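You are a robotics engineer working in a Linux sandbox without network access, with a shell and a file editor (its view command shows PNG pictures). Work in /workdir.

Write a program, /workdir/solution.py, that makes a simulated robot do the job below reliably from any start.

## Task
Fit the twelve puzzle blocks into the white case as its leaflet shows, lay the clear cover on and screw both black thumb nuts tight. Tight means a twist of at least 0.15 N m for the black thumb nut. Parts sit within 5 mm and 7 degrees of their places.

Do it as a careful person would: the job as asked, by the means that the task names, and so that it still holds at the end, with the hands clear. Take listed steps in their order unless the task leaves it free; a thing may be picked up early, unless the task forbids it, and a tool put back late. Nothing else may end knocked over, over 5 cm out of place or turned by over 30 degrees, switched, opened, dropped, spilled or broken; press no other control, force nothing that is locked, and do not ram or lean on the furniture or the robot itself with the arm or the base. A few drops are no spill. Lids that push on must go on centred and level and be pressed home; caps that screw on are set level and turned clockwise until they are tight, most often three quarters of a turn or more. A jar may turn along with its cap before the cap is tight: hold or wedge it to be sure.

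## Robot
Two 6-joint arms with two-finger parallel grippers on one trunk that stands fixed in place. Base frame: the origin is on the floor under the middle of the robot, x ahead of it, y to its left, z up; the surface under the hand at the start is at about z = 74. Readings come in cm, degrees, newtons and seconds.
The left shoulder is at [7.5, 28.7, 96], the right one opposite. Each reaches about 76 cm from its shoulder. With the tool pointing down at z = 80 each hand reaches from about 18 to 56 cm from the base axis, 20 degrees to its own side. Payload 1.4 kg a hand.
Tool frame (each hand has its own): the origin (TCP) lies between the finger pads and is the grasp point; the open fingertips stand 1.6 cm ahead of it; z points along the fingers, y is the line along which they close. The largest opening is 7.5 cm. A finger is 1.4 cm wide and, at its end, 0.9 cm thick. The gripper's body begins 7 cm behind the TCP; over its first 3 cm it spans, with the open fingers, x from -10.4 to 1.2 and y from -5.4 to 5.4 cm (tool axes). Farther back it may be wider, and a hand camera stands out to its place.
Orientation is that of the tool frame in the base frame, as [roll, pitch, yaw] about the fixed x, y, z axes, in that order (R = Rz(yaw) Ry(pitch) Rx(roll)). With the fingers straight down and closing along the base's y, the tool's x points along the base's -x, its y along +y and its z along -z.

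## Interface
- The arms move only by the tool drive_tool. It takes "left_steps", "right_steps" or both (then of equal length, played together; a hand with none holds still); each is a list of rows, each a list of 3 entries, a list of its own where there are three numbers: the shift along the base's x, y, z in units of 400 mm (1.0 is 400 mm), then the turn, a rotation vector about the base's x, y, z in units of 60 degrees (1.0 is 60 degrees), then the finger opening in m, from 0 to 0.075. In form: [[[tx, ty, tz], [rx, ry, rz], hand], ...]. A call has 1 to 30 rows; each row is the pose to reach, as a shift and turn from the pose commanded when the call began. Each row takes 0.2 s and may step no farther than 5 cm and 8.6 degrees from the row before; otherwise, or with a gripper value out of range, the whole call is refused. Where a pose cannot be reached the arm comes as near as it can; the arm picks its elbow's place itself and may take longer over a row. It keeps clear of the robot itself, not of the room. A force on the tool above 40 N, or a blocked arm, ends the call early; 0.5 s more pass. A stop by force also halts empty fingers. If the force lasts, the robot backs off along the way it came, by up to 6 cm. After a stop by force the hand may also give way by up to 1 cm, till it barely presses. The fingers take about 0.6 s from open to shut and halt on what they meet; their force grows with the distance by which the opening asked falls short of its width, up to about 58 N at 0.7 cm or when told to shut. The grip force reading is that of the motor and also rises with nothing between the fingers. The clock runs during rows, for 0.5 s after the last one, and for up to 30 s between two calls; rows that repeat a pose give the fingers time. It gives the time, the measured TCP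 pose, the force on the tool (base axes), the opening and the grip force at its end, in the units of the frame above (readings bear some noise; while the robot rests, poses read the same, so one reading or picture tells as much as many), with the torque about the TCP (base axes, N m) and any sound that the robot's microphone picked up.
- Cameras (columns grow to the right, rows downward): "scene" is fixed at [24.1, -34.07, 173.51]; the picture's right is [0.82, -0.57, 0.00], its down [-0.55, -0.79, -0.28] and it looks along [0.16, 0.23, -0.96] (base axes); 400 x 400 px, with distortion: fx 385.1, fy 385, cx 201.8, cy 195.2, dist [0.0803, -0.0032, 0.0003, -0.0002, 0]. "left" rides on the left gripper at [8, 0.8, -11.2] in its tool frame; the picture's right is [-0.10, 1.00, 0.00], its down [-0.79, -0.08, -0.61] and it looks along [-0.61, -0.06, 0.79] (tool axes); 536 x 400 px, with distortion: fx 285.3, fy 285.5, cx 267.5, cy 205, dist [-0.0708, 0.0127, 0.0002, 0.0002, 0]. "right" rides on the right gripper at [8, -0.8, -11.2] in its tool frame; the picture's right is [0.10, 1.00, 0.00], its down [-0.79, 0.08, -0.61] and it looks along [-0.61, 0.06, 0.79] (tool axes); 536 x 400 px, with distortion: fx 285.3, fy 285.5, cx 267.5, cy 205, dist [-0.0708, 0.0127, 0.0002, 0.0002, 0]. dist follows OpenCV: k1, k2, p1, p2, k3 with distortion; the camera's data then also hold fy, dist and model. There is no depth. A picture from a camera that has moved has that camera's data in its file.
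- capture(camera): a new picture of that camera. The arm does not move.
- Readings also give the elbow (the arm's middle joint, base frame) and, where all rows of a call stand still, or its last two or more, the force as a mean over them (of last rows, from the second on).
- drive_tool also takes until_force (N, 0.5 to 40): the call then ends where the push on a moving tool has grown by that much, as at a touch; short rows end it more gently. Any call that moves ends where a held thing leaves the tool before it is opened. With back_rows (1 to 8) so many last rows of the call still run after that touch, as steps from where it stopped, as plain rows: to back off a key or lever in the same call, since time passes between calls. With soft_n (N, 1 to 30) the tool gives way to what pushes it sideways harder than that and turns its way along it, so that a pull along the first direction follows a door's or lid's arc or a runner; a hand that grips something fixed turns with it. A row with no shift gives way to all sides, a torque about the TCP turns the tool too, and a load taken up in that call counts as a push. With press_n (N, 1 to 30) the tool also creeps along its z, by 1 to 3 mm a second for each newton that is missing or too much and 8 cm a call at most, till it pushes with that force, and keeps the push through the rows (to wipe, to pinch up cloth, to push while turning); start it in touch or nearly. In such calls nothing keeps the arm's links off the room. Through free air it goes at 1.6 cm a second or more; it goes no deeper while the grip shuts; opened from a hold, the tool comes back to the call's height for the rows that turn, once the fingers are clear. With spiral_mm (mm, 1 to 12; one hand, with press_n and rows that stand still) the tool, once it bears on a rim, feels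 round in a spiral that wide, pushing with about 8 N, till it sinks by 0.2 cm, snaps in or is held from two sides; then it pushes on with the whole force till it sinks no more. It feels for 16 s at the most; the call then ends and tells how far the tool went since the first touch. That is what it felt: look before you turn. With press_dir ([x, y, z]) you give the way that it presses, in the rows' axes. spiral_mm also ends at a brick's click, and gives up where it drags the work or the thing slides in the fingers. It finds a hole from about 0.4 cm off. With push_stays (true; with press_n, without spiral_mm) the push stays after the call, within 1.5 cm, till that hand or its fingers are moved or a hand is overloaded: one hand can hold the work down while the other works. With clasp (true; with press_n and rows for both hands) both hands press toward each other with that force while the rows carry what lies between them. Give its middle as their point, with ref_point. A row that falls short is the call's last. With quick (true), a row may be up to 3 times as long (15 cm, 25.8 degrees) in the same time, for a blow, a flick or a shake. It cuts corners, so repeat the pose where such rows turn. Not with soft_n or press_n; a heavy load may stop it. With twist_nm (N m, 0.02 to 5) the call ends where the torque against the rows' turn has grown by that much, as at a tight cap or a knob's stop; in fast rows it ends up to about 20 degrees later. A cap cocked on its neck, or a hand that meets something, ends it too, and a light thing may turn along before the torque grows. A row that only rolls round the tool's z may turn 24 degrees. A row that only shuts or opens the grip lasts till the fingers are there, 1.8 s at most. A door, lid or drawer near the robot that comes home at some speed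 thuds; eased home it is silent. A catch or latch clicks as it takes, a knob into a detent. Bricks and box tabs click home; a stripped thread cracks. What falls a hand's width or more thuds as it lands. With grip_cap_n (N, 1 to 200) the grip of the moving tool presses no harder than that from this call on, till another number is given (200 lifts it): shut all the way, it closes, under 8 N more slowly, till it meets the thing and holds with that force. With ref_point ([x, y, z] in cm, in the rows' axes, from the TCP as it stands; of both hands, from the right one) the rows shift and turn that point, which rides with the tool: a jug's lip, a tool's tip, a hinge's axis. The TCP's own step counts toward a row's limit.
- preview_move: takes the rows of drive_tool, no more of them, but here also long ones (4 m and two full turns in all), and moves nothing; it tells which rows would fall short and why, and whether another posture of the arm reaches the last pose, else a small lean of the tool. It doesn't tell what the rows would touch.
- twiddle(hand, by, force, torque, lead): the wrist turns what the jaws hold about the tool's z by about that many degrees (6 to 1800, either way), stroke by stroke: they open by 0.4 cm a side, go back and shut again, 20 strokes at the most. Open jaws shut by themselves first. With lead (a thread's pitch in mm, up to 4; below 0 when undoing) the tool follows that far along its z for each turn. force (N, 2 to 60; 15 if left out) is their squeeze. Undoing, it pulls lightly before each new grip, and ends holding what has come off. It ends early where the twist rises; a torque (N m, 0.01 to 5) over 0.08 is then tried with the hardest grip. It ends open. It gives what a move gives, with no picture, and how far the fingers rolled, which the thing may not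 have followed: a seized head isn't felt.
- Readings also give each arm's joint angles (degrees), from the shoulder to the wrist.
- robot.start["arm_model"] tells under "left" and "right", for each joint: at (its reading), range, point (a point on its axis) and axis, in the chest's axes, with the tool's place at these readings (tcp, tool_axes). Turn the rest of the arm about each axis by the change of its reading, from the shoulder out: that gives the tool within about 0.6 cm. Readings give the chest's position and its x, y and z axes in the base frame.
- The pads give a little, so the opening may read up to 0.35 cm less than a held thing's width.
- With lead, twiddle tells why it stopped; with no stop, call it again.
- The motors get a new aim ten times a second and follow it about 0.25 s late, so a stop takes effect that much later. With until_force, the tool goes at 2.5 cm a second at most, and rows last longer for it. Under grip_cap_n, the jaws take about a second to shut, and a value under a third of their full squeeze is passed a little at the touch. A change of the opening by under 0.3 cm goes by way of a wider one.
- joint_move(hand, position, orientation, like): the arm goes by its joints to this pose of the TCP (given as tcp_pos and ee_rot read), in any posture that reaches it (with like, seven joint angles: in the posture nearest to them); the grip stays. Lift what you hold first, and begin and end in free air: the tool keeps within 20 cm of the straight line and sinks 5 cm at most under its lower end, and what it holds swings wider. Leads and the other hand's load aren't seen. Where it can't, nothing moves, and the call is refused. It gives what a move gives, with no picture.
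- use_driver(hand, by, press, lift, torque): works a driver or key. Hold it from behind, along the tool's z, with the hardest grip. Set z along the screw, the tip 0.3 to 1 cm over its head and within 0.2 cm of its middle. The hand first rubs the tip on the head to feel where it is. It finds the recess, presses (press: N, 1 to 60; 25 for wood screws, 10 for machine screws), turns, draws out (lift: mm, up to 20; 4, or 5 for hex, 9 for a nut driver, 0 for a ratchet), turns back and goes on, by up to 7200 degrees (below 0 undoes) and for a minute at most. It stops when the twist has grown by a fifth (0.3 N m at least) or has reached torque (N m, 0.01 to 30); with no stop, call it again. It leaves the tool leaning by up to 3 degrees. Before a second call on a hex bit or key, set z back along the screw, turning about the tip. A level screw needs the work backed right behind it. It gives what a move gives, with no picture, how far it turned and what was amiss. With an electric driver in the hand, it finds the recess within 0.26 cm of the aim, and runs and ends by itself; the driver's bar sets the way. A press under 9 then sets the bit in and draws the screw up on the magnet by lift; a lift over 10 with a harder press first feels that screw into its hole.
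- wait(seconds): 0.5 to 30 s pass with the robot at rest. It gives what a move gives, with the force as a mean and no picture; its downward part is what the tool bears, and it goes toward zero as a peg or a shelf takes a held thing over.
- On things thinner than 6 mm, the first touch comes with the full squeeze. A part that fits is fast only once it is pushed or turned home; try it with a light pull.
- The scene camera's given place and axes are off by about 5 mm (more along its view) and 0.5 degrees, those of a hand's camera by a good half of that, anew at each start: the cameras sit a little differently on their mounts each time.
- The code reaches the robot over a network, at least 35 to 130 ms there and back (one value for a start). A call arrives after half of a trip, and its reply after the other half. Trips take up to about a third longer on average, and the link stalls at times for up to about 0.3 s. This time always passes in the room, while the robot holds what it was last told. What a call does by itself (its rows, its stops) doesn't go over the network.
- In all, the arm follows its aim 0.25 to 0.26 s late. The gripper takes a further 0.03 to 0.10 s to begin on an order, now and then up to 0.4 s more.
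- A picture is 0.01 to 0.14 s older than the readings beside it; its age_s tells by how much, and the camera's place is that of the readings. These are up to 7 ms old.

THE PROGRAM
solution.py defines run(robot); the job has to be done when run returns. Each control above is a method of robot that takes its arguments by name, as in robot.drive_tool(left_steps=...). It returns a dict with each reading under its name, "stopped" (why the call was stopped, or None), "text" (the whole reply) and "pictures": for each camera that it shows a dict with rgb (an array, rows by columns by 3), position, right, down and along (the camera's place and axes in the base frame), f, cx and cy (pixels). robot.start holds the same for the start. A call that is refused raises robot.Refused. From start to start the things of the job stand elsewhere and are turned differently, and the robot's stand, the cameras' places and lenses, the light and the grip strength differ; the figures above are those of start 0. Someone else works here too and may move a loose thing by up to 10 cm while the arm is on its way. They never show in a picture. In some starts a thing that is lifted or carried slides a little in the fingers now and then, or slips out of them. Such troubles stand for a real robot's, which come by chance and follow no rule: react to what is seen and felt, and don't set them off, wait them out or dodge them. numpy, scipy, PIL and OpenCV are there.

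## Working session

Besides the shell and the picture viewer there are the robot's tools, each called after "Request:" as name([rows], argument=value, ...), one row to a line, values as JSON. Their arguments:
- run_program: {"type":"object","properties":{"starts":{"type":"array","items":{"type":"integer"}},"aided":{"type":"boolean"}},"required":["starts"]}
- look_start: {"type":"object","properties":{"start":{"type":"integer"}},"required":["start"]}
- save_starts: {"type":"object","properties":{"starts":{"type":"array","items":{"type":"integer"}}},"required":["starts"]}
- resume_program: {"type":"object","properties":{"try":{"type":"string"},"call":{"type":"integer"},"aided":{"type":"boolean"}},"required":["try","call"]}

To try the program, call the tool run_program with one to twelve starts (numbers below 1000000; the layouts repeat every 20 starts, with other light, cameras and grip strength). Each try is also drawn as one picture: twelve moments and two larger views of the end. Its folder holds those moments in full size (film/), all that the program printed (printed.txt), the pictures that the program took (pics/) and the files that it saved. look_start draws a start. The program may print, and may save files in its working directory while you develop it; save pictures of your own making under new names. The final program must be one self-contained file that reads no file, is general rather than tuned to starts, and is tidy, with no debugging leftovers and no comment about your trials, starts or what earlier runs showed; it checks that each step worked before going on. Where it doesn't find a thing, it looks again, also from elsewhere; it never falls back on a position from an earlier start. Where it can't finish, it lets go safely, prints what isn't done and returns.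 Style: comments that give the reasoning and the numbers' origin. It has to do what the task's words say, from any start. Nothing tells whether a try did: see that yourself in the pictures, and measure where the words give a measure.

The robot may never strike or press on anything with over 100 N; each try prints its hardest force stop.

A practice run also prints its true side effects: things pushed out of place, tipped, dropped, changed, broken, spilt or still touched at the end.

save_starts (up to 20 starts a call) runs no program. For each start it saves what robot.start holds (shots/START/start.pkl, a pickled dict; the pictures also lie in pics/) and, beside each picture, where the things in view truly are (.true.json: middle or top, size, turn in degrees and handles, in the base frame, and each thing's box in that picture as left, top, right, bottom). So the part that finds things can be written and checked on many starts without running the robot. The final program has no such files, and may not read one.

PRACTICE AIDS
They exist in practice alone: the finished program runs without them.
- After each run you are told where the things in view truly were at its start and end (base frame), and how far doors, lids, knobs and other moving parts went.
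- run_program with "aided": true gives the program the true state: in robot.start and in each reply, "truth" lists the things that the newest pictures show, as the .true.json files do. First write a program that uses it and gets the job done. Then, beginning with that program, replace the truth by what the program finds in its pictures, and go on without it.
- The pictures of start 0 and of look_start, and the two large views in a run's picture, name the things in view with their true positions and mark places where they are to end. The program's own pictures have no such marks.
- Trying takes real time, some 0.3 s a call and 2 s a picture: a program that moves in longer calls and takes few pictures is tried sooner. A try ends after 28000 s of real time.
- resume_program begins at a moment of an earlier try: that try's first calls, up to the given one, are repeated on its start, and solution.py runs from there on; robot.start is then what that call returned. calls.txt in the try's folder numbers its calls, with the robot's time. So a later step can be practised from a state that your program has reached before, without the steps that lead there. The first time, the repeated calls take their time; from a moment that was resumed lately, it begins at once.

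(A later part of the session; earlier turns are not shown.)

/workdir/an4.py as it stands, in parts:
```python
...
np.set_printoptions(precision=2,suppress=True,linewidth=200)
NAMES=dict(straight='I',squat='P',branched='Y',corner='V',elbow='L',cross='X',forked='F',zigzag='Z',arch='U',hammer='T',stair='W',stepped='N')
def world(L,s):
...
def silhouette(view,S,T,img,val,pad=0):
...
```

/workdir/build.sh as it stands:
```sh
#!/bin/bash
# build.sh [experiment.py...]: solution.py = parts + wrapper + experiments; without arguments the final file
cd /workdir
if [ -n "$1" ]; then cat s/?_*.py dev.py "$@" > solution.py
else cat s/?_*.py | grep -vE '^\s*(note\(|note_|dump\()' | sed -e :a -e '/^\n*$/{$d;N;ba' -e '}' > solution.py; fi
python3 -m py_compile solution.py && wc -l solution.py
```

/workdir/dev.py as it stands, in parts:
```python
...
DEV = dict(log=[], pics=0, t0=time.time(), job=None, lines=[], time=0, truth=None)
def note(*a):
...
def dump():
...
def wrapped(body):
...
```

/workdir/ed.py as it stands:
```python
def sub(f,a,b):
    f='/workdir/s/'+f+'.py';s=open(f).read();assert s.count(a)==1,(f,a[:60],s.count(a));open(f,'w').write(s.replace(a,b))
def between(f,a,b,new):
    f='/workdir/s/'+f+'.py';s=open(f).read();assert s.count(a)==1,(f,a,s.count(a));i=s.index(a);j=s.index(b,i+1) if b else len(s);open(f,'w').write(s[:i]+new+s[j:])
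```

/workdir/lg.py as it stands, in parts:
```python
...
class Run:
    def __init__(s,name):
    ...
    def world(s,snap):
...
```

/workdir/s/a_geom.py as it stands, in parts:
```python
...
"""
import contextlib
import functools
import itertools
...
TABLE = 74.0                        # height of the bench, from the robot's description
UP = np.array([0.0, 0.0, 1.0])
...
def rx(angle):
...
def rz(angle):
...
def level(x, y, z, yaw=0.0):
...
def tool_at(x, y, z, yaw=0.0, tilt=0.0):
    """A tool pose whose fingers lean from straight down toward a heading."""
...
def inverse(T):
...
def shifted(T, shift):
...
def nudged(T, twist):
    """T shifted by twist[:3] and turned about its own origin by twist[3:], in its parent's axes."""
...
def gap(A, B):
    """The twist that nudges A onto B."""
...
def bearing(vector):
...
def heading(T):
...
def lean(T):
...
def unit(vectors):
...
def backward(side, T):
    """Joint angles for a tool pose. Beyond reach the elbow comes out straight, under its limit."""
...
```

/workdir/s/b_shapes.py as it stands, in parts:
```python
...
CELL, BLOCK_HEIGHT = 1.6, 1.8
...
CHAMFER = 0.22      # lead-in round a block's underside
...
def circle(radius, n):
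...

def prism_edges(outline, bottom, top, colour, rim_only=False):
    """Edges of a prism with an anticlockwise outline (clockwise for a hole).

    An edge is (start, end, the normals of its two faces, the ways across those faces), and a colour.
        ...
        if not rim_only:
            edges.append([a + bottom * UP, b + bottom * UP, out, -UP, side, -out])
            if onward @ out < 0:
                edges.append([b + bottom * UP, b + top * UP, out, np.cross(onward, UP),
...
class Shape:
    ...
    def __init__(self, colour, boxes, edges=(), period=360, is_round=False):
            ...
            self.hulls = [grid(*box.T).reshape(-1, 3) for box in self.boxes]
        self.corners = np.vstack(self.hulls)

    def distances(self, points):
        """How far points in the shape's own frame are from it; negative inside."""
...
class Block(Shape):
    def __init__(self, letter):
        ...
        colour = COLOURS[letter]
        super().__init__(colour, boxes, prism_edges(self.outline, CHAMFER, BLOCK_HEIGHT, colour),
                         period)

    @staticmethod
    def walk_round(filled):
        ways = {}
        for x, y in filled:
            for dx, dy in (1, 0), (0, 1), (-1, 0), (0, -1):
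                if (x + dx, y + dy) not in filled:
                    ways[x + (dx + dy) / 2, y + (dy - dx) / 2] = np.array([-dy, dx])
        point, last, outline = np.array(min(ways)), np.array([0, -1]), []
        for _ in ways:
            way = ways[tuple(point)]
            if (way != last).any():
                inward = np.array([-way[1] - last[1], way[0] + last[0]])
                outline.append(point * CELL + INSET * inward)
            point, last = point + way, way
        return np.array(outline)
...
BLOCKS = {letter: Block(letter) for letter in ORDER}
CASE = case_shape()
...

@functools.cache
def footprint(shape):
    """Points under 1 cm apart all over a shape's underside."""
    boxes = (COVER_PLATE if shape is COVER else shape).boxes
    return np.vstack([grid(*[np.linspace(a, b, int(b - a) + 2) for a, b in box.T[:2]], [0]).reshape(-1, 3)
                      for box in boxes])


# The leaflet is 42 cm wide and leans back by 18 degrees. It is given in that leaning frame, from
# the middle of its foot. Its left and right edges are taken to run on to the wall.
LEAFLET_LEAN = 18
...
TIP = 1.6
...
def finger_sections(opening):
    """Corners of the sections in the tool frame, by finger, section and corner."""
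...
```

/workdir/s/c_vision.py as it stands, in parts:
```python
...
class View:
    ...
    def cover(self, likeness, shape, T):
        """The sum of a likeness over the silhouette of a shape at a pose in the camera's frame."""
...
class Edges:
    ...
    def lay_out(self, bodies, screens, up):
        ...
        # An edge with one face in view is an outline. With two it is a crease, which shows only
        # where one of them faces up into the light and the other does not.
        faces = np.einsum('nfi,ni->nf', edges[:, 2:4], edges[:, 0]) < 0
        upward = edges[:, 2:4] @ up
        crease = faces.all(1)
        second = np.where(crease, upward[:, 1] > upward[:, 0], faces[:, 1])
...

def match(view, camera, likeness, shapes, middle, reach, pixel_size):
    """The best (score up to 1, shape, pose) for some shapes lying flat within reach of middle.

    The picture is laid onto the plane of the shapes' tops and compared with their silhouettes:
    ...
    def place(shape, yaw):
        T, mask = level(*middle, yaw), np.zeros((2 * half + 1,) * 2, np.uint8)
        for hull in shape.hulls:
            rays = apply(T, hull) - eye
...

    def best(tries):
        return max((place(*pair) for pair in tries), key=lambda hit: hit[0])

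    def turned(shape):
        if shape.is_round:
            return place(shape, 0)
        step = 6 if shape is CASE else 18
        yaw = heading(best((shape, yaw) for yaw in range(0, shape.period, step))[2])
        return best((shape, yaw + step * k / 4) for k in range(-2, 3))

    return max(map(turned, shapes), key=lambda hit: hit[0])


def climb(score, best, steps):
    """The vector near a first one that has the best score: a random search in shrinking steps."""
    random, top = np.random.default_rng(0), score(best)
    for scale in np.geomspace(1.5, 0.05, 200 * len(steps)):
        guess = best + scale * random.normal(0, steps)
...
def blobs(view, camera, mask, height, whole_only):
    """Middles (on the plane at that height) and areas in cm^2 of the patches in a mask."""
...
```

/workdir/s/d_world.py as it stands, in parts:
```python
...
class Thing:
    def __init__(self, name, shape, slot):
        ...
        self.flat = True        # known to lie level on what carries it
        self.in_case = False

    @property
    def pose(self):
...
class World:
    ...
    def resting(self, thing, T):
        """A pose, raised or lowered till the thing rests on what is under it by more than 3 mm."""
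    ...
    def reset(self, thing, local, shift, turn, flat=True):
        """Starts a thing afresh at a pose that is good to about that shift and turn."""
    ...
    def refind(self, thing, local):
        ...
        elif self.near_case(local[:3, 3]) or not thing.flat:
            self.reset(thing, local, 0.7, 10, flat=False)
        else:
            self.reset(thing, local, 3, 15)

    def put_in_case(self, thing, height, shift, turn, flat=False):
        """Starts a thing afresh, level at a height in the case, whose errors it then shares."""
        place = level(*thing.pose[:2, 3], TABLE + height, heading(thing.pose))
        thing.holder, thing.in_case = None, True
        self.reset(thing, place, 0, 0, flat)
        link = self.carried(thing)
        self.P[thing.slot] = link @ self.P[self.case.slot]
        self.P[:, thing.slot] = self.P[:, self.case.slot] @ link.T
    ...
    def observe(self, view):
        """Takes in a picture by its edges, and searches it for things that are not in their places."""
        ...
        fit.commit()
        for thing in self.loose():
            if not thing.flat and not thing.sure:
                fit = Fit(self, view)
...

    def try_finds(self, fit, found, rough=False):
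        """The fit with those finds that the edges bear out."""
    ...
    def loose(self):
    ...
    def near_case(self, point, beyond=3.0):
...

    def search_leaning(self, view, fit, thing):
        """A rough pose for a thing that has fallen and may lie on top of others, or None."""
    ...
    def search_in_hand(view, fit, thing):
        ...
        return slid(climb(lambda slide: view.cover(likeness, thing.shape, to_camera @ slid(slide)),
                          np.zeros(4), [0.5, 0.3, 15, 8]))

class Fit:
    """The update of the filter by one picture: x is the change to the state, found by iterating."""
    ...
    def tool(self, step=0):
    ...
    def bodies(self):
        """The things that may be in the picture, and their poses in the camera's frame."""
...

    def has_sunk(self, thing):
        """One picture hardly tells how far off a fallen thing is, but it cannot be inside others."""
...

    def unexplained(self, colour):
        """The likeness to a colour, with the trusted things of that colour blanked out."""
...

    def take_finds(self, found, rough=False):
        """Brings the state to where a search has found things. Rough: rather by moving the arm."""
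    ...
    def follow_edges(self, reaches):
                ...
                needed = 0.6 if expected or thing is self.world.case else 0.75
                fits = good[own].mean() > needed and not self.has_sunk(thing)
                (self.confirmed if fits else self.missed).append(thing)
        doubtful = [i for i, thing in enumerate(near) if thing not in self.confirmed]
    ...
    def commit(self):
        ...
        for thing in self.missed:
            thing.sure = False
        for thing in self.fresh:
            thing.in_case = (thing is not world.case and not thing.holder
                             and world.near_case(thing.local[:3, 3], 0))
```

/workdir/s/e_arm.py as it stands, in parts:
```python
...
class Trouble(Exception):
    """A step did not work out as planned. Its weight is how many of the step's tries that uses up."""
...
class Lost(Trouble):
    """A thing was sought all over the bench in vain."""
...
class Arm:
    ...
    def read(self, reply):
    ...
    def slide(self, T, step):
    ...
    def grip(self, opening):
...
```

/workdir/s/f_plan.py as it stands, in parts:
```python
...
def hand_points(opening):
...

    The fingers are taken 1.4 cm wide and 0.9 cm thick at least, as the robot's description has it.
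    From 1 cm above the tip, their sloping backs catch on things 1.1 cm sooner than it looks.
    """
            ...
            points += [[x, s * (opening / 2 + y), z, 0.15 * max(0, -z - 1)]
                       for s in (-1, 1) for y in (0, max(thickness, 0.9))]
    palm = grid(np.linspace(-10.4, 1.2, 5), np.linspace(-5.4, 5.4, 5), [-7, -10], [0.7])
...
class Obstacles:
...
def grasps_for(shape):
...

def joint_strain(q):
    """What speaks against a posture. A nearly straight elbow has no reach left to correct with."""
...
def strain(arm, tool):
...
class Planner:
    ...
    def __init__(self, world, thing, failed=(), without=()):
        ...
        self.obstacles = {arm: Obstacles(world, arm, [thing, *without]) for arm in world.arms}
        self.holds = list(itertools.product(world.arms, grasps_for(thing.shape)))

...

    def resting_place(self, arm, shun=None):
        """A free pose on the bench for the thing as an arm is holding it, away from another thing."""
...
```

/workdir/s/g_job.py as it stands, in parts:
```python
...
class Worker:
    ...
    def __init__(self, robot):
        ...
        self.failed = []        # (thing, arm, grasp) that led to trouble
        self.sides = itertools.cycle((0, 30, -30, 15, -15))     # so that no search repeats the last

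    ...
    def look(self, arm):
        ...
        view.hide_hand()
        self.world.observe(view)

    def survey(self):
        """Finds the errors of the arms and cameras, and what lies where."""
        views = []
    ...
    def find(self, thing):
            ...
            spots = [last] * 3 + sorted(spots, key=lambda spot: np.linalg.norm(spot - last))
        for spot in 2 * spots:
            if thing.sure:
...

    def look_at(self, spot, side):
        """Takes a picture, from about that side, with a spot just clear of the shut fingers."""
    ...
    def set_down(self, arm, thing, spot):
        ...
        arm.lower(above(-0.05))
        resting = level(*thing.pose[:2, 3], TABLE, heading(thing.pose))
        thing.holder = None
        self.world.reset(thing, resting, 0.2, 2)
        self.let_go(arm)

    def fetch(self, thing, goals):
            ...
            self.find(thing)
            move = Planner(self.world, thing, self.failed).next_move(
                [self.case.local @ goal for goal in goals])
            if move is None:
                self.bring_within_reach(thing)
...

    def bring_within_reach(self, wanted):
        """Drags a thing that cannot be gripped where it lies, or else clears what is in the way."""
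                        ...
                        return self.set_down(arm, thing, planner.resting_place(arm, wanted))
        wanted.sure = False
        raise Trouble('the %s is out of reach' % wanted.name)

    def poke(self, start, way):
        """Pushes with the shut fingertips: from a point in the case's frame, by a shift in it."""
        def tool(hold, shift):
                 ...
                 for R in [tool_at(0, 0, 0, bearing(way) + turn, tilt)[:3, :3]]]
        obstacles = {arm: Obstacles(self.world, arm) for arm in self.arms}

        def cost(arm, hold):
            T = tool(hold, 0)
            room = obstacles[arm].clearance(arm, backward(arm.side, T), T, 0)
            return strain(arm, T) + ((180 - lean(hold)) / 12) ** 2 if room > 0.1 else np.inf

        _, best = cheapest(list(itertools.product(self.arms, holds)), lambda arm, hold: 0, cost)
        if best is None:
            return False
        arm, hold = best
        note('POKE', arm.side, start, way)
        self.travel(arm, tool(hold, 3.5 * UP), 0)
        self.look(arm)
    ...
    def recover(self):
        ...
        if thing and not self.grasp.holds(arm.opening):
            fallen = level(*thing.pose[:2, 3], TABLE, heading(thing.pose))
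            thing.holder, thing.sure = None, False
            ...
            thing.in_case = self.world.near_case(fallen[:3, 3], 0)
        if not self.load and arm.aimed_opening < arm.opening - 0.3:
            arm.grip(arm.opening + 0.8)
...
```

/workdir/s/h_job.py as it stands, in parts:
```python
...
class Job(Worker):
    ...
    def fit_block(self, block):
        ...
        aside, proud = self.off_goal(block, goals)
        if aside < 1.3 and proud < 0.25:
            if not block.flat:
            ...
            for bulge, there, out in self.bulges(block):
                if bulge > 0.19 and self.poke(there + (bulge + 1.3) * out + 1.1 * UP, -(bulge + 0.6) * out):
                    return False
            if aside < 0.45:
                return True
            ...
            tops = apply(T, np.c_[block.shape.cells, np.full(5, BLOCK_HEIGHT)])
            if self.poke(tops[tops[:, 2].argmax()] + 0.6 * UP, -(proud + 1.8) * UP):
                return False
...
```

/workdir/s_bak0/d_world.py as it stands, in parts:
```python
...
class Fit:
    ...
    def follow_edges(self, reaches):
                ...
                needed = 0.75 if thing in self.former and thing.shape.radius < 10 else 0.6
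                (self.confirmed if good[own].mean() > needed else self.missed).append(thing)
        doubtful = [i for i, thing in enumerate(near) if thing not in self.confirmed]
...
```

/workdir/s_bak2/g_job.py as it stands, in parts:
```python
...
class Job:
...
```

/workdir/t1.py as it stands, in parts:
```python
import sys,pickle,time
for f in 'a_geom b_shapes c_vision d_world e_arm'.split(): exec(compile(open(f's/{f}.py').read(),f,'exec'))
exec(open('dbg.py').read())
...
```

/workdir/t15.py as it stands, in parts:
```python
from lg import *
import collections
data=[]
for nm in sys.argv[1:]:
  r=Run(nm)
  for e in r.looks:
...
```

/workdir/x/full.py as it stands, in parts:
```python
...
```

View /workdir/runs/022_start57/film.png

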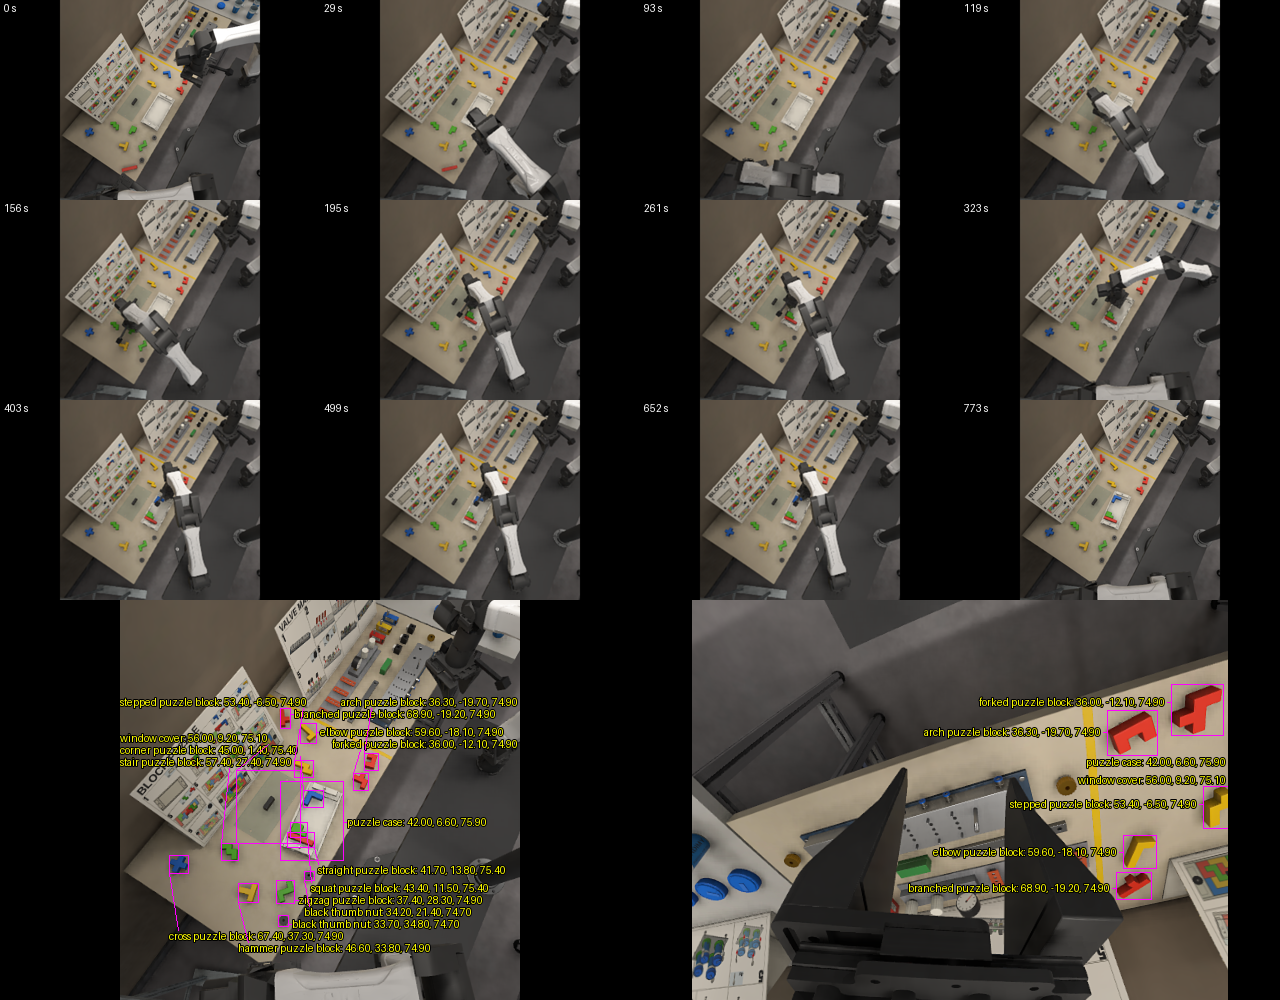

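```bash
cd /workdir; cat > t28.py <<'E'
from lg import *
def state(r,n,which='after'):
    e=[e for e in r.looks if e['n']==n][-1];w=r.world(e[which]);a=w.arms[e['side']=='right'];return w,a,e
if __name__=='__main__':
  r=Run('022_57')
  for n,t in ((26,'I'),(27,'I'),(39,'P'),(40,'P'),(43,'P'),(44,'P'),(46,'P'),(47,'P'),(50,'P'),(51,'P'),(71,'V'),(72,'V'),(75,'V'),(76,'V')):
    w,a,e=state(r,n);C=inverse(w.case.local);T=C@a.pose;B=C@w.things[t].pose
    # lowest pose before this picture
    calls=[c for c in r.calls if c['pic']==n-1 and c['name']=='drive_tool']
    tips=[]
    for c in calls:
        a.read(c['o']);tips.append(apply(C@a.pose,np.array([0,0,TIP])))
    print(n,t,'back toward %.0f tilt %.0f'%(bearing(T[:3,0]*-1),180-lean(T)),'off',(10*gap(BLOCKS[t].home,B)[:2]).round(1),'tips',np.round([p for p in tips if p[2]<1.9],2).tolist())
E
OMP_NUM_THREADS=1 python3 t28.py; grep -n "MOVE N" -A14 runs/022_start53/notes.txt | cut -c1-200 | head -40
```

```text
26 I back toward -0 tilt 1 off [ 0.4 -2.1] tips []
27 I back toward -0 tilt 1 off [0.5 0.6] tips [[-7.29, -4.8, 1.6], [-7.18, -4.32, 1.61], [-7.19, -4.13, 1.59], [-7.11, -3.97, 1.55], [-7.21, -3.75, 1.5], [-7.18, -4.14, 1.53]]
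39 P back toward -0 tilt 0 off [ 3.2 -1.7] tips []
40 P back toward -0 tilt 0 off [ 2.1 -1.8] tips [[-1.57, 4.06, 1.58], [-2.42, 3.71, 1.06], [-2.55, 3.71, 1.11], [-1.78, 4.11, 1.8]]
43 P back toward -0 tilt 0 off [ 2.  -1.8] tips []
44 P back toward -0 tilt 1 off [ 2.  -1.8] tips [[-1.56, 4.11, 1.52], [-2.34, 3.64, 0.93], [-2.44, 3.7, 0.93], [-1.83, 3.93, 1.47]]
46 P back toward 0 tilt 0 off [ 2.  -1.8] tips []
47 P back toward -0 tilt 1 off [ 2.  -1.8] tips [[-1.72, 4.09, 1.58], [-2.37, 3.84, 1.05], [-2.51, 3.81, 1.07], [-1.89, 3.98, 1.61]]
50 P back toward -0 tilt 0 off [ 2.  -1.8] tips []
51 P back toward 0 tilt 1 off [ 2.  -1.8] tips [[-1.65, 4.03, 1.59], [-2.49, 3.81, 1.04], [-1.91, 3.9, 1.48]]
71 V back toward -0 tilt 0 off [ 0.2 -2.1] tips []
72 V back toward -1 tilt 1 off [ 0.2 -2.1] tips [[7.31, -1.41, 1.57], [7.21, -1.04, 1.59], [7.19, -1.04, 1.56], [7.18, -1.02, 1.56], [7.17, -0.95, 1.57], [7.24, -1.19, 1.51]]
75 V back toward 0 tilt 0 off [ 0.3 -2.1] tips []
76 V back toward -1 tilt 1 off [ 0.3 -2.2] tips [[7.25, -1.69, 1.54], [7.27, -1.14, 1.67], [7.26, -1.1, 1.61], [7.22, -1.02, 1.63], [7.22, -0.97, 1.62], [7.26, -1.15, 1.46]]
277: 741.9 #375 p147 MOVE N right w 4.7 yaw 90 tilt 0 None
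278- 751.5 #378 p148 look 148 r  0.2s N:100/53
279- 754.7 #380 p149 look 149 r  0.1s N:100/59
280- 754.7 #380 p149 lined [ 1.52 -0.86 -0.98] miss 1.87
281- 757.8 #382 p150 look 150 r  0.2s N:100/56
282- 757.8 #382 p150 lined [-0.38 -0.2  -1.18] miss 0.43
283- 760.4 #383 p150 down [0.77 0.22 0.07]
284- 761.9 #384 p150 gripped 4.59
285- 763.7 #386 p151 look 151 r  0.2s N:95/40
286- 767.0 #387 p151 STOPPED drive_tool stopped in row 10 (right hand): the held thing left the tool; the commanded pose is now the measured one
287- 767.0 #387 p151 TROUBLE the right arm did not get there (stopped in row 10 (right hand): the held thing left the tool; the commanded pose is now the measured one)
288- 767.0 #388 p152 look 152 r  9.5s V:100/37 Y:100/17 L:97/43 Z:100/22 U:72/36 N:0/52 W:100/56 ca:92/188 co:100/55
289- 780.1 #390 p153 look 153 r  8.4s I:100/22 P:100/16 V:100/22 Y:100/17 X:100/17 L:100/19 Z:100/21 F:100/21 T:100/27 U:100/22 N:0/31 W:100/23 ca:98/206 co:100/62
290- 790.5 #392 p154 look 154 r  0.3s I:100/18 P:100/13 V:100/19 Y:100/15 X:100/13 L:100/16 Z:100/19 F:100/15 T:100/22 U:100/20 N:0/31 W:100/25 ca:96/180 co:100/28 fi:100/21
291- 793.4 #394 p155 look 155 r  0.4s Z:100/18 F:100/11 T:100/19 U:100/22 N:0/32 W:100/30 ca:88/125 co:100/34 fi:100/14
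```

```bash
cd /workdir; python3 nts.py 022_55 se,fi 14 62 | cut -c1-900 | head -5; python3 nts.py 022_56 se,fi 14 62 | cut -c1-900 | head -5; tail -3 runs/022_start56/notes.txt | cut -c1-200
```

```text
 14l[fi:100/13] 14r[] 14l[fi:100/14] 14r[fi:100/18] 14l[fi:100/18] 14r[] 14l[fi:88/17] 14r[] 14l[fi:100/13] 14r[] 14l[] 14r[] 15l[] 16r[L*100/36] 17l[] 18r[] 19l[] 20r[] 21l[] 22r[] 23l[] 24l[fi:100/23] 25r[] 26l[fi:100/19] 27r[] 28l[] 29l[] 30r[] 31l[] 32r[] 33l[] 34r[] 35l[] 36l[] 37r[] 38l[fi:100/22] 39r[] 40l[]
#106 TROUBLE the second nut was not found 41l[] 42l[] 43r[] 44l[] 45r[] 46l[] 47r[fi:63/11] 48l[] 49l[] 50r[] 51l[fi:90/21] 52r[fi:93/15] 53l[se*100/19]
#141 MOVE I left w 0 yaw 2 tilt 48 drag [-6.99 -0.34 -0. ] 54l[] 55l[] ~1.60 56l[] ~1.58
#148 down [2.3 0.8 4.49]
#149 dragged [7.1 0.25 3.94] [ 0.4 -0.4 0.7] 57l[]
 14l[fi:100/12] 14r[] 14l[] 14r[fi:100/14] 14l[] 14r[] 14l[fi:100/12] 14r[] 14l[] 14r[] 14l[] 14r[] 15l[] 16r[] 17l[] 18r[] 19l[] 20r[] 21l[] 22l[fi:100/16] 23r[] 24l[] 25r[fi:86/15] 26l[] 27l[] 28r[] 29l[] 30r[] 31l[] 32r[] 33l[] 34l[fi:100/16] 35r[] 36l[fi:100/20] 37r[] 38l[]
#100 TROUBLE the second nut was not found 39l[] 40l[] 41r[] 42l[] 43r[] 44l[] 45r[] 46l[] 47l[fi:100/16] 48r[] 49l[fi:100/20] 50r[] 51l[] 52l[se*100/21]
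#137 MOVE I left w 1.5 yaw 90 tilt 12 None 53l[se:100/20] 54l[se:90/22] ~2.42 55l[se:85/21] ~0.51
#144 down [ 1.48 0.41 -0.1 ]
#145 gripped 1.37 56l[se:100/13] 57l[se:90/11] 58l[] ~1.10 59l[] ~0.56 60l[]
1694.5 #833 p274 STOPPED drive_tool stopped in row 3 (left hand): the torque grew by the amount asked; the commanded pose is now the measured one
1694.5 #833 p274 stroke 14 height -0.68 turned 2 True M [-0.13 -0.2  -0.05] F [0.1 0.2 0.5]
1697.4 #837 p275 look 275 l  0.4s I:33/48 P:100/36 Y:100/31 X:98/52 T:91/57 W:89/46 ca:86/167 co:100/120 se:100/40
```

```bash
cd /workdir; cp -r s s_bak7; cat > /tmp/e2.py <<'E'
import sys; sys.path.insert(0,'/workdir')
from ed import *
# ---------------- shapes
sub('b_shapes','''def prism_edges(outline, bottom, top, colour, rim_only=False):
    """Edges of a prism with an anticlockwise outline (clockwise for a hole).
''','''def prism_edges(outline, bottom, top, colour, rim_only=False, bevel=0.0):
    """Edges of a prism with an anticlockwise outline (clockwise for a hole), and of a bevel under it.
''')
sub('b_shapes','''            edges.append([a + bottom * UP, b + bottom * UP, out, -UP, side, -out])
''','''            under, across = (unit(out - UP), -bevel * (out + UP)) if bevel else (-UP, -out)
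            edges.append([a + bottom * UP, b + bottom * UP, out, under, side, across])
            if bevel:
                foot = bottom * UP + across
                edges.append([a + foot + bevel * along, b + foot - bevel * along, under, -UP, -across, -out])
''')
sub('b_shapes','''        self.corners = np.vstack(self.hulls)
''','''        self.corners = np.vstack(self.hulls)
        self.stances = [np.eye(4)]      # the ways in which it can lie on the bench
''')
sub('b_shapes','''        super().__init__(colour, boxes, prism_edges(self.outline, CHAMFER, BLOCK_HEIGHT, colour),
                         period)
''','''        super().__init__(colour, boxes,
                         prism_edges(self.outline, CHAMFER, BLOCK_HEIGHT, colour, bevel=CHAMFER), period)
        self.stances += self.stances_on_sides()
        # Overturned, a block with a mirror line looks and fits as it did before.
        if letter not in 'ITUVWX':
            self.stances.append(pose(rx(180), BLOCK_HEIGHT * UP))

    def stances_on_sides(self):
        """It can stand on those edges of its hull that have its weight low over them."""
        hull = cv2.convexHull(np.float32(self.outline))[:, 0]
        weight = np.r_[self.cells.mean(0), BLOCK_HEIGHT / 2]
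        for a, b in zip(hull, np.roll(hull, -1, 0)):
            R = rx(90) @ rz(-bearing(b - a))
            along, _, height = R @ (weight - [*a, 0])
            if 0 < along < np.linalg.norm(b - a) and height < 3:
                yield pose(R, height * UP - R @ weight)
''')
# ---------------- vision
sub('c_vision','''        # where one of them faces up into the light and the other does not.
        faces = np.einsum('nfi,ni->nf', edges[:, 2:4], edges[:, 0]) < 0
        upward = edges[:, 2:4] @ up
''','''        # where one of them faces up into the light and the other does not. Overhangs are too dark.
        upward = edges[:, 2:4] @ up
        faces = (np.einsum('nfi,ni->nf', edges[:, 2:4], edges[:, 0]) < 0) & (upward > -0.5)
''')
sub('c_vision','''def match(view, camera, likeness, shapes, middle, reach, pixel_size):
    """The best (score up to 1, shape, pose) for some shapes lying flat within reach of middle.
''','''def match(view, camera, likeness, shapes, middle, reach, pixel_size, stance=None):
    """The best (score up to 1, shape, pose) for some shapes lying flat within reach of middle.

    Given a stance, they are tried in that instead, and through half a turn only.
''')
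sub('c_vision','''        T, mask = level(*middle, yaw), np.zeros((2 * half + 1,) * 2, np.uint8)
''','''        T = level(*middle, yaw) if stance is None else level(*middle, yaw) @ stance
        mask = np.zeros((2 * half + 1,) * 2, np.uint8)
''')
between('c_vision','    def best(tries):','    return max(map(turned','''    def turned(shape):
        if shape.is_round:
            return place(shape, 0)
        step = 6 if shape is CASE else 18
        yaw = max(range(0, shape.period if stance is None else 180, step),
                  key=lambda yaw: place(shape, yaw)[0])
        return max((place(shape, yaw + step * k / 4) for k in range(-2, 3)), key=lambda hit: hit[0])

''')
sub('c_vision','def climb(score, best, steps):','def climb(score, best, steps, tries):')
sub('c_vision','np.geomspace(1.5, 0.05, 200 * len(steps))','np.geomspace(1.5, 0.05, tries)')
sub('d_world','np.zeros(4), [0.5, 0.3, 15, 8]))','np.zeros(4), [0.5, 0.3, 15, 8], 800))')
# ---------------- world
sub('d_world','''        self.in_case = False

''','''        self.fallen = False     # it may have toppled, and has yet to be examined
        self.in_case = False

''')
sub('d_world','''            self.reset(thing, local, 0.7, 10, flat=False)
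        else:
            self.reset(thing, local, 3, 15)
''','''            self.reset(thing, local, 0.7, 10, flat=False)
            thing.fallen = isinstance(thing.shape, Block)
        else:
            self.reset(thing, local, 3, 15)

    def let_fall(self, thing, T):
        """Starts a thing afresh that has left the hand's control near a pose."""
        thing.holder, thing.sure, thing.fallen = None, False, True
        thing.in_case = self.near_case(T[:3, 3], 0)
        self.reset(thing, self.resting(thing, level(*T[:3, 3], heading(T))), 3, 20, flat=False)
''')
between('d_world','''        for thing in self.loose():
            if not thing.flat and not thing.sure:''','    def try_finds','\n')
between('d_world','    def search_leaning(','    @staticmethod\n    def search_in_hand','''    def search_fallen(self, thing, sights):
        """The pose at which a thing best fills its patches in some (view, camera, likeness), or None.

        It may lie on top of others or lean on them, and a block may have toppled.
        """
        shape = thing.shape

        def score(T, transform=np.asarray):
            return sum(view.cover(transform(likeness), shape, inverse(camera) @ T)
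                       for view, camera, likeness in sights)

        def placed(T, sight):
            # Whatever height it rests at, it has to stay on the same line of sight.
            return self.resting(thing, shifted(T, sight * (self.resting(thing, T) - T)[2, 3] / sight[2]))

        def refined(T, tries):
            def moved(twist):
                return self.resting(thing, nudged(T, twist))
            # An outline hardly shows a small lean, so each degree of it has to gain some pixels.
            return moved(climb(lambda twist: score(moved(twist)) - 300 * np.linalg.norm(twist[3:5]),
                               np.zeros(6), [0.3, 0.3, 0, 0.1, 0.1, 0.1], tries))

        starts = []
        for stance in [level(0, 0, 0, yaw) @ stance for stance in shape.stances for yaw in (0, 180)]:
            hits = [(match(view, camera, likeness, [shape], middle - 1.5 * UP, 2.5, 0.2, stance)[2], camera)
                    for view, camera, likeness in sights
                    for middle, area in blobs(view, camera, likeness > 0, TABLE + 1.5, False)
                    if 3 < area < 60 and np.linalg.norm(middle - thing.local[:3, 3]) < 14]
            # Upright, it is also tried leaning each way by 25 degrees.
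            for tilt in [(0, 0), *circle(0.44, 4)] if stance[2, 2] == 1 else [(0, 0)]:
                poses = [placed(nudged(T, np.r_[0, 0, 0, tilt, 0]), (camera - T)[:3, 3]) for T, camera in hits]
                starts += sorted(poses, key=score)[-1:]
        if not starts:
            return None
        better = [refined(T, 200) for T in sorted(starts, key=score)[-8:]]
        note('stances', [(round(lean(T)), round(score(T))) for T in sorted(better, key=score)])
        best = max((refined(T, 500) for T in sorted(better, key=score)[-3:]), key=score)
        note('fallen', thing.name, best[:3, 3], 'lean %.0f' % lean(best), best[:2, 2], score(best), score(best, np.abs))
        return best if score(best) > max(0.6 * score(best, np.abs), 300) else None

''')
between('d_world','    def has_sunk(self, thing):','    def unexplained','')
sub('d_world','''                fits = good[own].mean() > needed and not self.has_sunk(thing)
                (self.confirmed if fits else self.missed).append(thing)''','''                (self.confirmed if good[own].mean() > needed else self.missed).append(thing)''')
sub('d_world','''    def take_finds(self, found, rough=False):''','''    def sight_of(self, thing):
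        """(view, camera, likeness) for a thing, which others may hide or, by their colour, mimic."""
        likeness = self.view.likeness(thing.shape.colour)
        for other, T in self.bodies().items():
            if other is not thing and (other.sure or other.in_case):
                hulls = other.shape.hulls[other is self.world.case:]        # its floor hides nothing
                alike = other.shape.colour == thing.shape.colour
                over = self.view.silhouette([apply(T, hull) for hull in hulls], 2 * alike)
                likeness[over] = likeness[over].clip(0, not alike)
        return self.view, self.camera(), likeness

    def take_finds(self, found, rough=False):''')
# ---------------- planning
sub('f_plan','''    The fingers are taken 1.4 cm wide and 0.9 cm thick at least, as the robot's description has it.
    From 1 cm above the tip, their sloping backs catch on things 1.1 cm sooner than it looks.''','''    The fingers are taken 1.4 cm wide and 0.7 cm thick at least, which is what they feel like.
    From 1 cm above the tip, their sloping backs catch on things 1.1 cm sooner than it looks.''')
sub('f_plan','max(thickness, 0.9)','max(thickness, 0.7)')
sub('f_plan','''def joint_strain(q):''','''@functools.cache
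def overturning_grasps(block):
    """Grasps from a block's underside that lean enough for the hand to swing it onto a side."""
    grasps = [copy.copy(grasp) for grasp in grasps_for(block) if not -20 < grasp.tilt < 40]
    for grasp in grasps:
        grasp.tool = pose(np.diag([1, 1, -1]), BLOCK_HEIGHT * UP) @ grasp.tool @ np.diag([1, -1, 1, 1])
    return grasps


def joint_strain(q):''')
sub('a_geom','import contextlib\n','import collections\nimport contextlib\nimport copy\n')
sub('f_plan','''        self.holds = list(itertools.product(world.arms, grasps_for(thing.shape)))''','''        grasps = overturning_grasps if lean(thing.pose) > 125 else grasps_for
        self.holds = list(itertools.product(world.arms, grasps(thing.shape)))''')
sub('f_plan','''    def resting_place(self''','''    def any_roll(self):
        """(arm, tool pose, shift) to roll a block that stands on a side onto its underside, or None.

        Pushed from behind it would only slide. So the edge of the shut fingertips presses 3 mm
        into its highest spot, 4 mm from the bevel, and draws that over and down.
        """
        block, here = self.thing.shape, self.thing.local
        ahead = unit(here[:3, 2] * [-1, -1, 0])
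        way = 2 * ahead - 0.5 * UP
        faces = np.array([point[:2] for point, _ in block.sides])
        spots = apply(here, np.array([[*point, CHAMFER + 0.4] for point in (*faces, *block.outline)]))
        highest = np.nonzero(spots[:, 2] > spots[:, 2].max() - 0.25)[0]
        options = []
        for arm, yaw, tilt, spot in itertools.product(
                self.world.arms, bearing(ahead) + np.arange(0, 360, 45), (0, 15, 30, 45), spots[highest[:3]]):
            R = tool_at(0, 0, 0, yaw, tilt)[:3, :3]
            corners = finger_sections(0)[:, 0].reshape(-1, 3) @ R.T
            rank = corners @ (UP + 0.3 * ahead)
            options.append((arm, pose(R, spot - 0.3 * UP - corners[rank < rank.min() + 0.02].mean(0)), way))

        def guess(arm, tool, way):
            # The block swings up behind the fingers, so these had better not lean back over it.
            return (least_strain(arm, tool) + ((180 - lean(tool)) / 25) ** 2 + abs(np.sin(np.radians(
                2 * (heading(tool) - bearing(ahead))))) + 3 * max(0, tool[:3, 2] @ ahead) + max(0, tool[:3, 0] @ ahead))

        def cost(arm, tool, way):
            room = min(self.obstacles[arm].clearance(arm, backward(arm.side, T), T, 0)
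                       for T in (tool, shifted(tool, way)))
            return guess(arm, tool, way) + strain(arm, tool) + 4 * max(0, 0.2 - room) if room > -0.5 else np.inf

        return cheapest(options, guess, cost)[1]

    def resting_place(self''')
# ---------------- worker
sub('g_job','''        self.world.observe(view)

    def survey''','''        self.world.observe(view)
        return view

    def survey''')
between('g_job','        for spot in 2 * spots:','    def look_at(','''        for n, spot in enumerate(2 * spots):
            if thing.fallen or n == 3 and not thing.sure and thing is not self.case and thing.local is not None:
                self.examine(thing)
            if thing.sure:
                return
            self.look_at(spot, next(self.sides))
        if not thing.sure:
            raise Lost('the %s was not found' % thing.name)

    def examine(self, thing):
        """Finds out how a thing lies that may have fallen. That takes pictures from several sides."""
        sights = []
        for side in next(self.sides) / 3 + np.array([0, 45, -45]):
            view = self.look_at(thing.local[:3, 3], side)
            sights += [Fit(self.world, view).sight_of(thing)] if view else []
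        found = self.world.search_fallen(thing, sights)
        thing.sure, thing.fallen = found is not None, False
        if thing.sure:
            thing.in_case = self.world.near_case(found[:3, 3], 0)
            self.world.reset(thing, found, 0.15, 3, flat=False)

''')
sub('g_job','''        thing.sure = False
        self.world.reset(thing, shifted(thing.local, way), 2, 15)
''','''        self.world.let_fall(thing, shifted(thing.local, way))
''')
sub('g_job','''            thing.sure = False
            raise Trouble('the %s was not gripped' % thing.name)''','''            thing.fallen = True
            raise Trouble('the %s was not gripped' % thing.name)''')
sub('g_job','''        resting = level(*thing.pose[:2, 3], TABLE, heading(thing.pose))
        thing.holder = None
        self.world.reset(thing, resting, 0.2, 2)
''','''        left, thing.holder = thing.pose, None
        if lean(left) > 15:
            self.world.let_fall(thing, left)
        else:
            self.world.reset(thing, level(*left[:2, 3], TABLE, heading(left)), 0.2, 2)
''')
sub('g_job','''            move = Planner(self.world, thing, self.failed).next_move(
                [self.case.local @ goal for goal in goals])
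''','''            if lean(thing.local) > 60 and isinstance(thing.shape, Block):
                self.right(thing)
                continue
            move = Planner(self.world, thing, self.failed).next_move(
                [self.case.local @ goal for goal in goals])
''')
sub('g_job','''    def bring_within_reach(self, wanted):''','''    def right(self, block):
        """Turns a toppled block a quarter turn toward upright."""
        planner = Planner(self.world, block, self.failed)
        move = planner.any_hold(block.local) if lean(block.local) > 125 else planner.any_roll()
        note('RIGHT', block.name, round(lean(block.local)), move and move[0].side)
        if move is None:
            self.bring_within_reach(block)
        elif lean(block.local) > 125:
            self.pick(move[0], block, move[1])
            self.set_down(move[0], block, planner.resting_place(move[0]))
        else:
            self.drag(move[0], block, *move[1:])

    def bring_within_reach(self, wanted):''')
sub('g_job','''        wanted.sure = False
        raise Trouble('the %s is out of reach' % wanted.name)''','''        wanted.fallen = True
        raise Trouble('the %s is out of reach' % wanted.name)''')
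between('g_job','''            fallen = level(*thing.pose''','        if not self.load and arm.aimed','''            self.world.let_fall(thing, thing.pose)
''')
sub('g_job','''    def poke(self, start, way):
        """Pushes with the shut fingertips: from a point in the case's frame, by a shift in it."""''','''    def poke(self, block, start, way):
        """Pushes a block with the shut fingertips: from a point in the case's frame, by a shift in it.

        False if there is no room for that, or if it has been tried often enough.
        """''')
between('g_job','        obstacles = {arm: Obstacles(self.world, arm) for arm in self.arms}','        arm, hold = best','''
        def cost(arm, hold):
            room = min(Obstacles(self.world, arm, without).clearance(arm, backward(arm.side, T), T, 0)
                       for without, T in (([], tool(hold, 0)), ([block], tool(hold, way * [1, 1, 0]))))
            return strain(arm, tool(hold, 0)) + ((180 - lean(hold)) / 12) ** 2 if room > 0.1 else np.inf

        _, best = cheapest(list(itertools.product(self.arms, holds)), lambda arm, hold: 0, cost)
        if best is None or self.pokes[block] == 4:
            return False
        self.pokes[block] += 1
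''')
sub('g_job','''        self.sides = itertools''','''        self.pokes = collections.Counter()
        self.sides = itertools''')
sub('h_job','''                if bulge > 0.19 and self.poke(there + (bulge + 1.3) * out + 1.1 * UP, -(bulge + 0.6) * out):
                    return False
''','''                # The fingers stay over the wall's top, unless that would tip a single row of cells.
                height = 1.1 if np.ptp(block.shape.cells @ out[:2]) > 1 else 0.5
                # The fingertips begin 8 mm off the block; they are about 1 cm through.
                if bulge > 0.19 and self.poke(block, there + (bulge + 1.3) * out + height * UP,
                                              -(bulge + 0.78) * out):
                    return False
''')
sub('h_job','self.poke(tops[','self.poke(block, tops[')
sub('h_job','''        if aside < 1.3 and proud < 0.25:''','''        if aside < 1.3 and proud < 0.25 and lean(block.local) < 30:''')
E
python3 /tmp/e2.py; ./build.sh x/full.py; cat mkstate.py; cat x/e9.py; python3 - <<'E'
import sys; sys.path.insert(0,'/workdir')
from lg import *
for k,b in BLOCKS.items(): print(k,len(b.stances),[round(float(apply(T,b.corners)[:,2].max()),1) for T in b.stances], min(round(float(apply(T,b.corners)[:,2].min()),2) for T in b.stances[1:]))
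E
```

```text
2442 solution.py
"""mkstate.py RUN PIC -> x/state.py (restore(robot) gives the job as it was just before that look); prints the call to resume at."""
import sys,zlib,base64
from lg import *
r=Run(sys.argv[1]);n=int(sys.argv[2]);e=[e for e in r.looks if e['n']==n][0]
s=base64.b64encode(zlib.compress(pickle.dumps((e['before'],e['side'])))).decode()
open('x/state.py','w').write('''import zlib, base64
STATE = %r
def restore(robot):
    snap, side = pickle.loads(zlib.decompress(base64.b64decode(STATE)))
    job = Job(robot); w = job.world
    for arm, d in zip(job.arms, snap['arms']): arm.__dict__.update(d); arm.read(robot.start)
    w.P = snap['P'].astype(float); w.P += 1e-9 * np.diag(np.diag(w.P) > 0); w.leaflet, w.bench = snap['leaflet'], snap['bench']
    for n, d in snap['things'].items():
        w.things[n].__dict__.update(d); w.things[n].holder = {None: None, 'left': job.arms[0], 'right': job.arms[1]}[d['holder']]
    job.active = job.arms[side == 'right']; job.look(job.active)
    return job, job.active
'''%s)
print(os.path.basename(r.dir),'call',r.caps[n-1]['n'])
def body(robot):
    job = Job(robot); job.survey()
    for thing in job.things.values(): job.persist(lambda: job.find(thing) or True, 2)
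    for k in ORDER:
        t = job.things[k]
        if min(np.linalg.norm((t.local[:3, 3] - s)[:2]) for s in SHOULDERS.values()) > 63:
            job.persist(lambda: job.fit_block(t), 5)
    job.park()
run = wrapped(body)
I 3 [1.8, 1.5, 1.5] -0.0
P 7 [1.8, 4.7, 4.3, 3.1, 4.6, 3.1, 1.6] 0.0
V 4 [1.8, 4.3, 4.6, 4.7] -0.0
Y 7 [1.8, 5.4, 3.0, 4.1, 3.0, 6.3, 1.6] -0.0
X 9 [1.8, 4.3, 4.7, 4.3, 4.7, 4.3, 4.7, 4.3, 4.7] -0.0
L 5 [1.8, 3.4, 6.2, 3.0, 1.6] -0.0
Z 6 [1.8, 3.4, 4.7, 3.4, 4.7, 1.6] -0.0
F 8 [1.8, 4.1, 4.6, 4.3, 4.7, 5.4, 4.7, 1.6] 0.0
T 5 [1.8, 4.7, 4.8, 4.7, 4.8] 0.0
U 5 [1.8, 4.7, 3.0, 4.7, 3.1] 0.0
N 5 [1.8, 3.0, 3.4, 3.1, 1.6] -0.0
W 5 [1.8, 3.2, 4.7, 3.2, 4.7] -0.0
```

```bash
cd /workdir; cat > /tmp/e3.py <<'E'
import sys; sys.path.insert(0,'/workdir')
from ed import *
sub('g_job','''        if thing.sure:
            thing.in_case = self.world.near_case(found[:3, 3], 0)
            self.world.reset(thing, found, 0.15, 3, flat=False)
''','''        if thing.sure:
            thing.in_case = self.world.near_case(found[:3, 3], 0)
            flat = lean(found) < 8 and found[2, 3] < TABLE + 0.35
            self.world.reset(thing, level(*found[:2, 3], TABLE, heading(found)) if flat else found,
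                             0.15, 3, flat)
''')
E
python3 /tmp/e3.py
cat > x/topple.py <<'E'
RNG = np.random.default_rng()
NAMES = dict(I='straight', Y='branched', F='forked', U='arch', L='elbow', T='hammer', N='stepped', P='squat', Z='zigzag', W='stair', X='cross', V='corner')
def truth(t):
    for e in DEV['truth'] or []:
        if str(e.get('name', '')).startswith(NAMES[t.name]): return {k: v for k, v in e.items() if k not in ('name', 'box')}
def toss(job, t):
    hold = Planner(job.world, t).any_hold(t.local)
    if not hold: return False
    arm = hold[0]; job.pick(arm, t, hold[1])
    planner = Planner(job.world, t); stops = planner.stops()
    for k in range(3000):
        a, th = RNG.uniform(0, 6.3), np.radians(RNG.uniform(62, 85) - k / 200)
        T = nudged(stops[RNG.integers(len(stops))], [0, 0, 0, th * np.cos(a), th * np.sin(a), 0])
        T = shifted(T, (TABLE + 1.5 - apply(T, t.shape.corners)[:, 2].min()) * UP); tool = T @ inverse(t.local)
        if strain(arm, tool) < 3 and planner.obstacles[arm].clearance(arm, backward(arm.side, tool), tool, arm.opening + 2) > 0.7: break
    job.travel(arm, tool); arm.grip(arm.opening + 2); job.world.let_fall(t, t.pose)
    arm.slide(shifted(arm.pose, 5 * UP), 0.7); job.look(arm); note('TOSSED', t.name)
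    return True
def body(robot):
    job = Job(robot); job.survey()
    for k in ['I'] + list(RNG.permutation(list('PVYLZFTUNW'))[:5]) + ['I']:
        t = job.things[k]; state = dict(n=0, wrong=k in 'PYLZFN' and RNG.random() < 0.6)
        def step():
            job.find(t)
            if state['n'] == 0:
                state['n'] = 1
                return not toss(job, t)
            note('STATE', k, t.local[:3, 3], 'lean %.0f' % lean(t.local), t.local[:2, 2], truth(t))
            state['n'] += 1
            if lean(t.local) < 60 or state['n'] > 6: return True
            if state['wrong'] and lean(t.local) < 125:
                state['wrong'] = False; real = t.local
                t.local = real @ pose(np.diag([1, 1, -1]), (BLOCK_HEIGHT + CHAMFER) * UP)
                move = Planner(job.world, t).any_roll(); t.local = real
                if move: note('WRONG WAY'); job.drag(move[0], t, *move[1:]); return False
            job.right(t)
        try: job.persist(step)
        except Trouble: note('GAVE UP', k)
        dump()
    job.withdraw()
run = wrapped(body)
E
./build.sh x/topple.py; python3 -c "
import json,glob
print(json.load(open(glob.glob('/workdir/shots/0/pics/*scene.true.json')[0]))[1] if glob.glob('/workdir/shots/0/pics/*scene.true.json') else glob.glob('/workdir/shots/0/*'))"
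```

```text
2484 solution.pyTraceback (most recent call last):
  File "<string>", line 3, in <module>
    print(json.load(open(glob.glob('/workdir/shots/0/pics/*scene.true.json')[0]))[1] if glob.glob('/workdir/shots/0/pics/*scene.true.json') else glob.glob('/workdir/shots/0/*'))
          ~~~~~~~~~~~~~~~~~~~~~~~~~~~~~~~~~~~~~~~~~~~~~~~~~~~~~~~~~~~~~~~~~~~~~~~^^^
KeyError: 1
```

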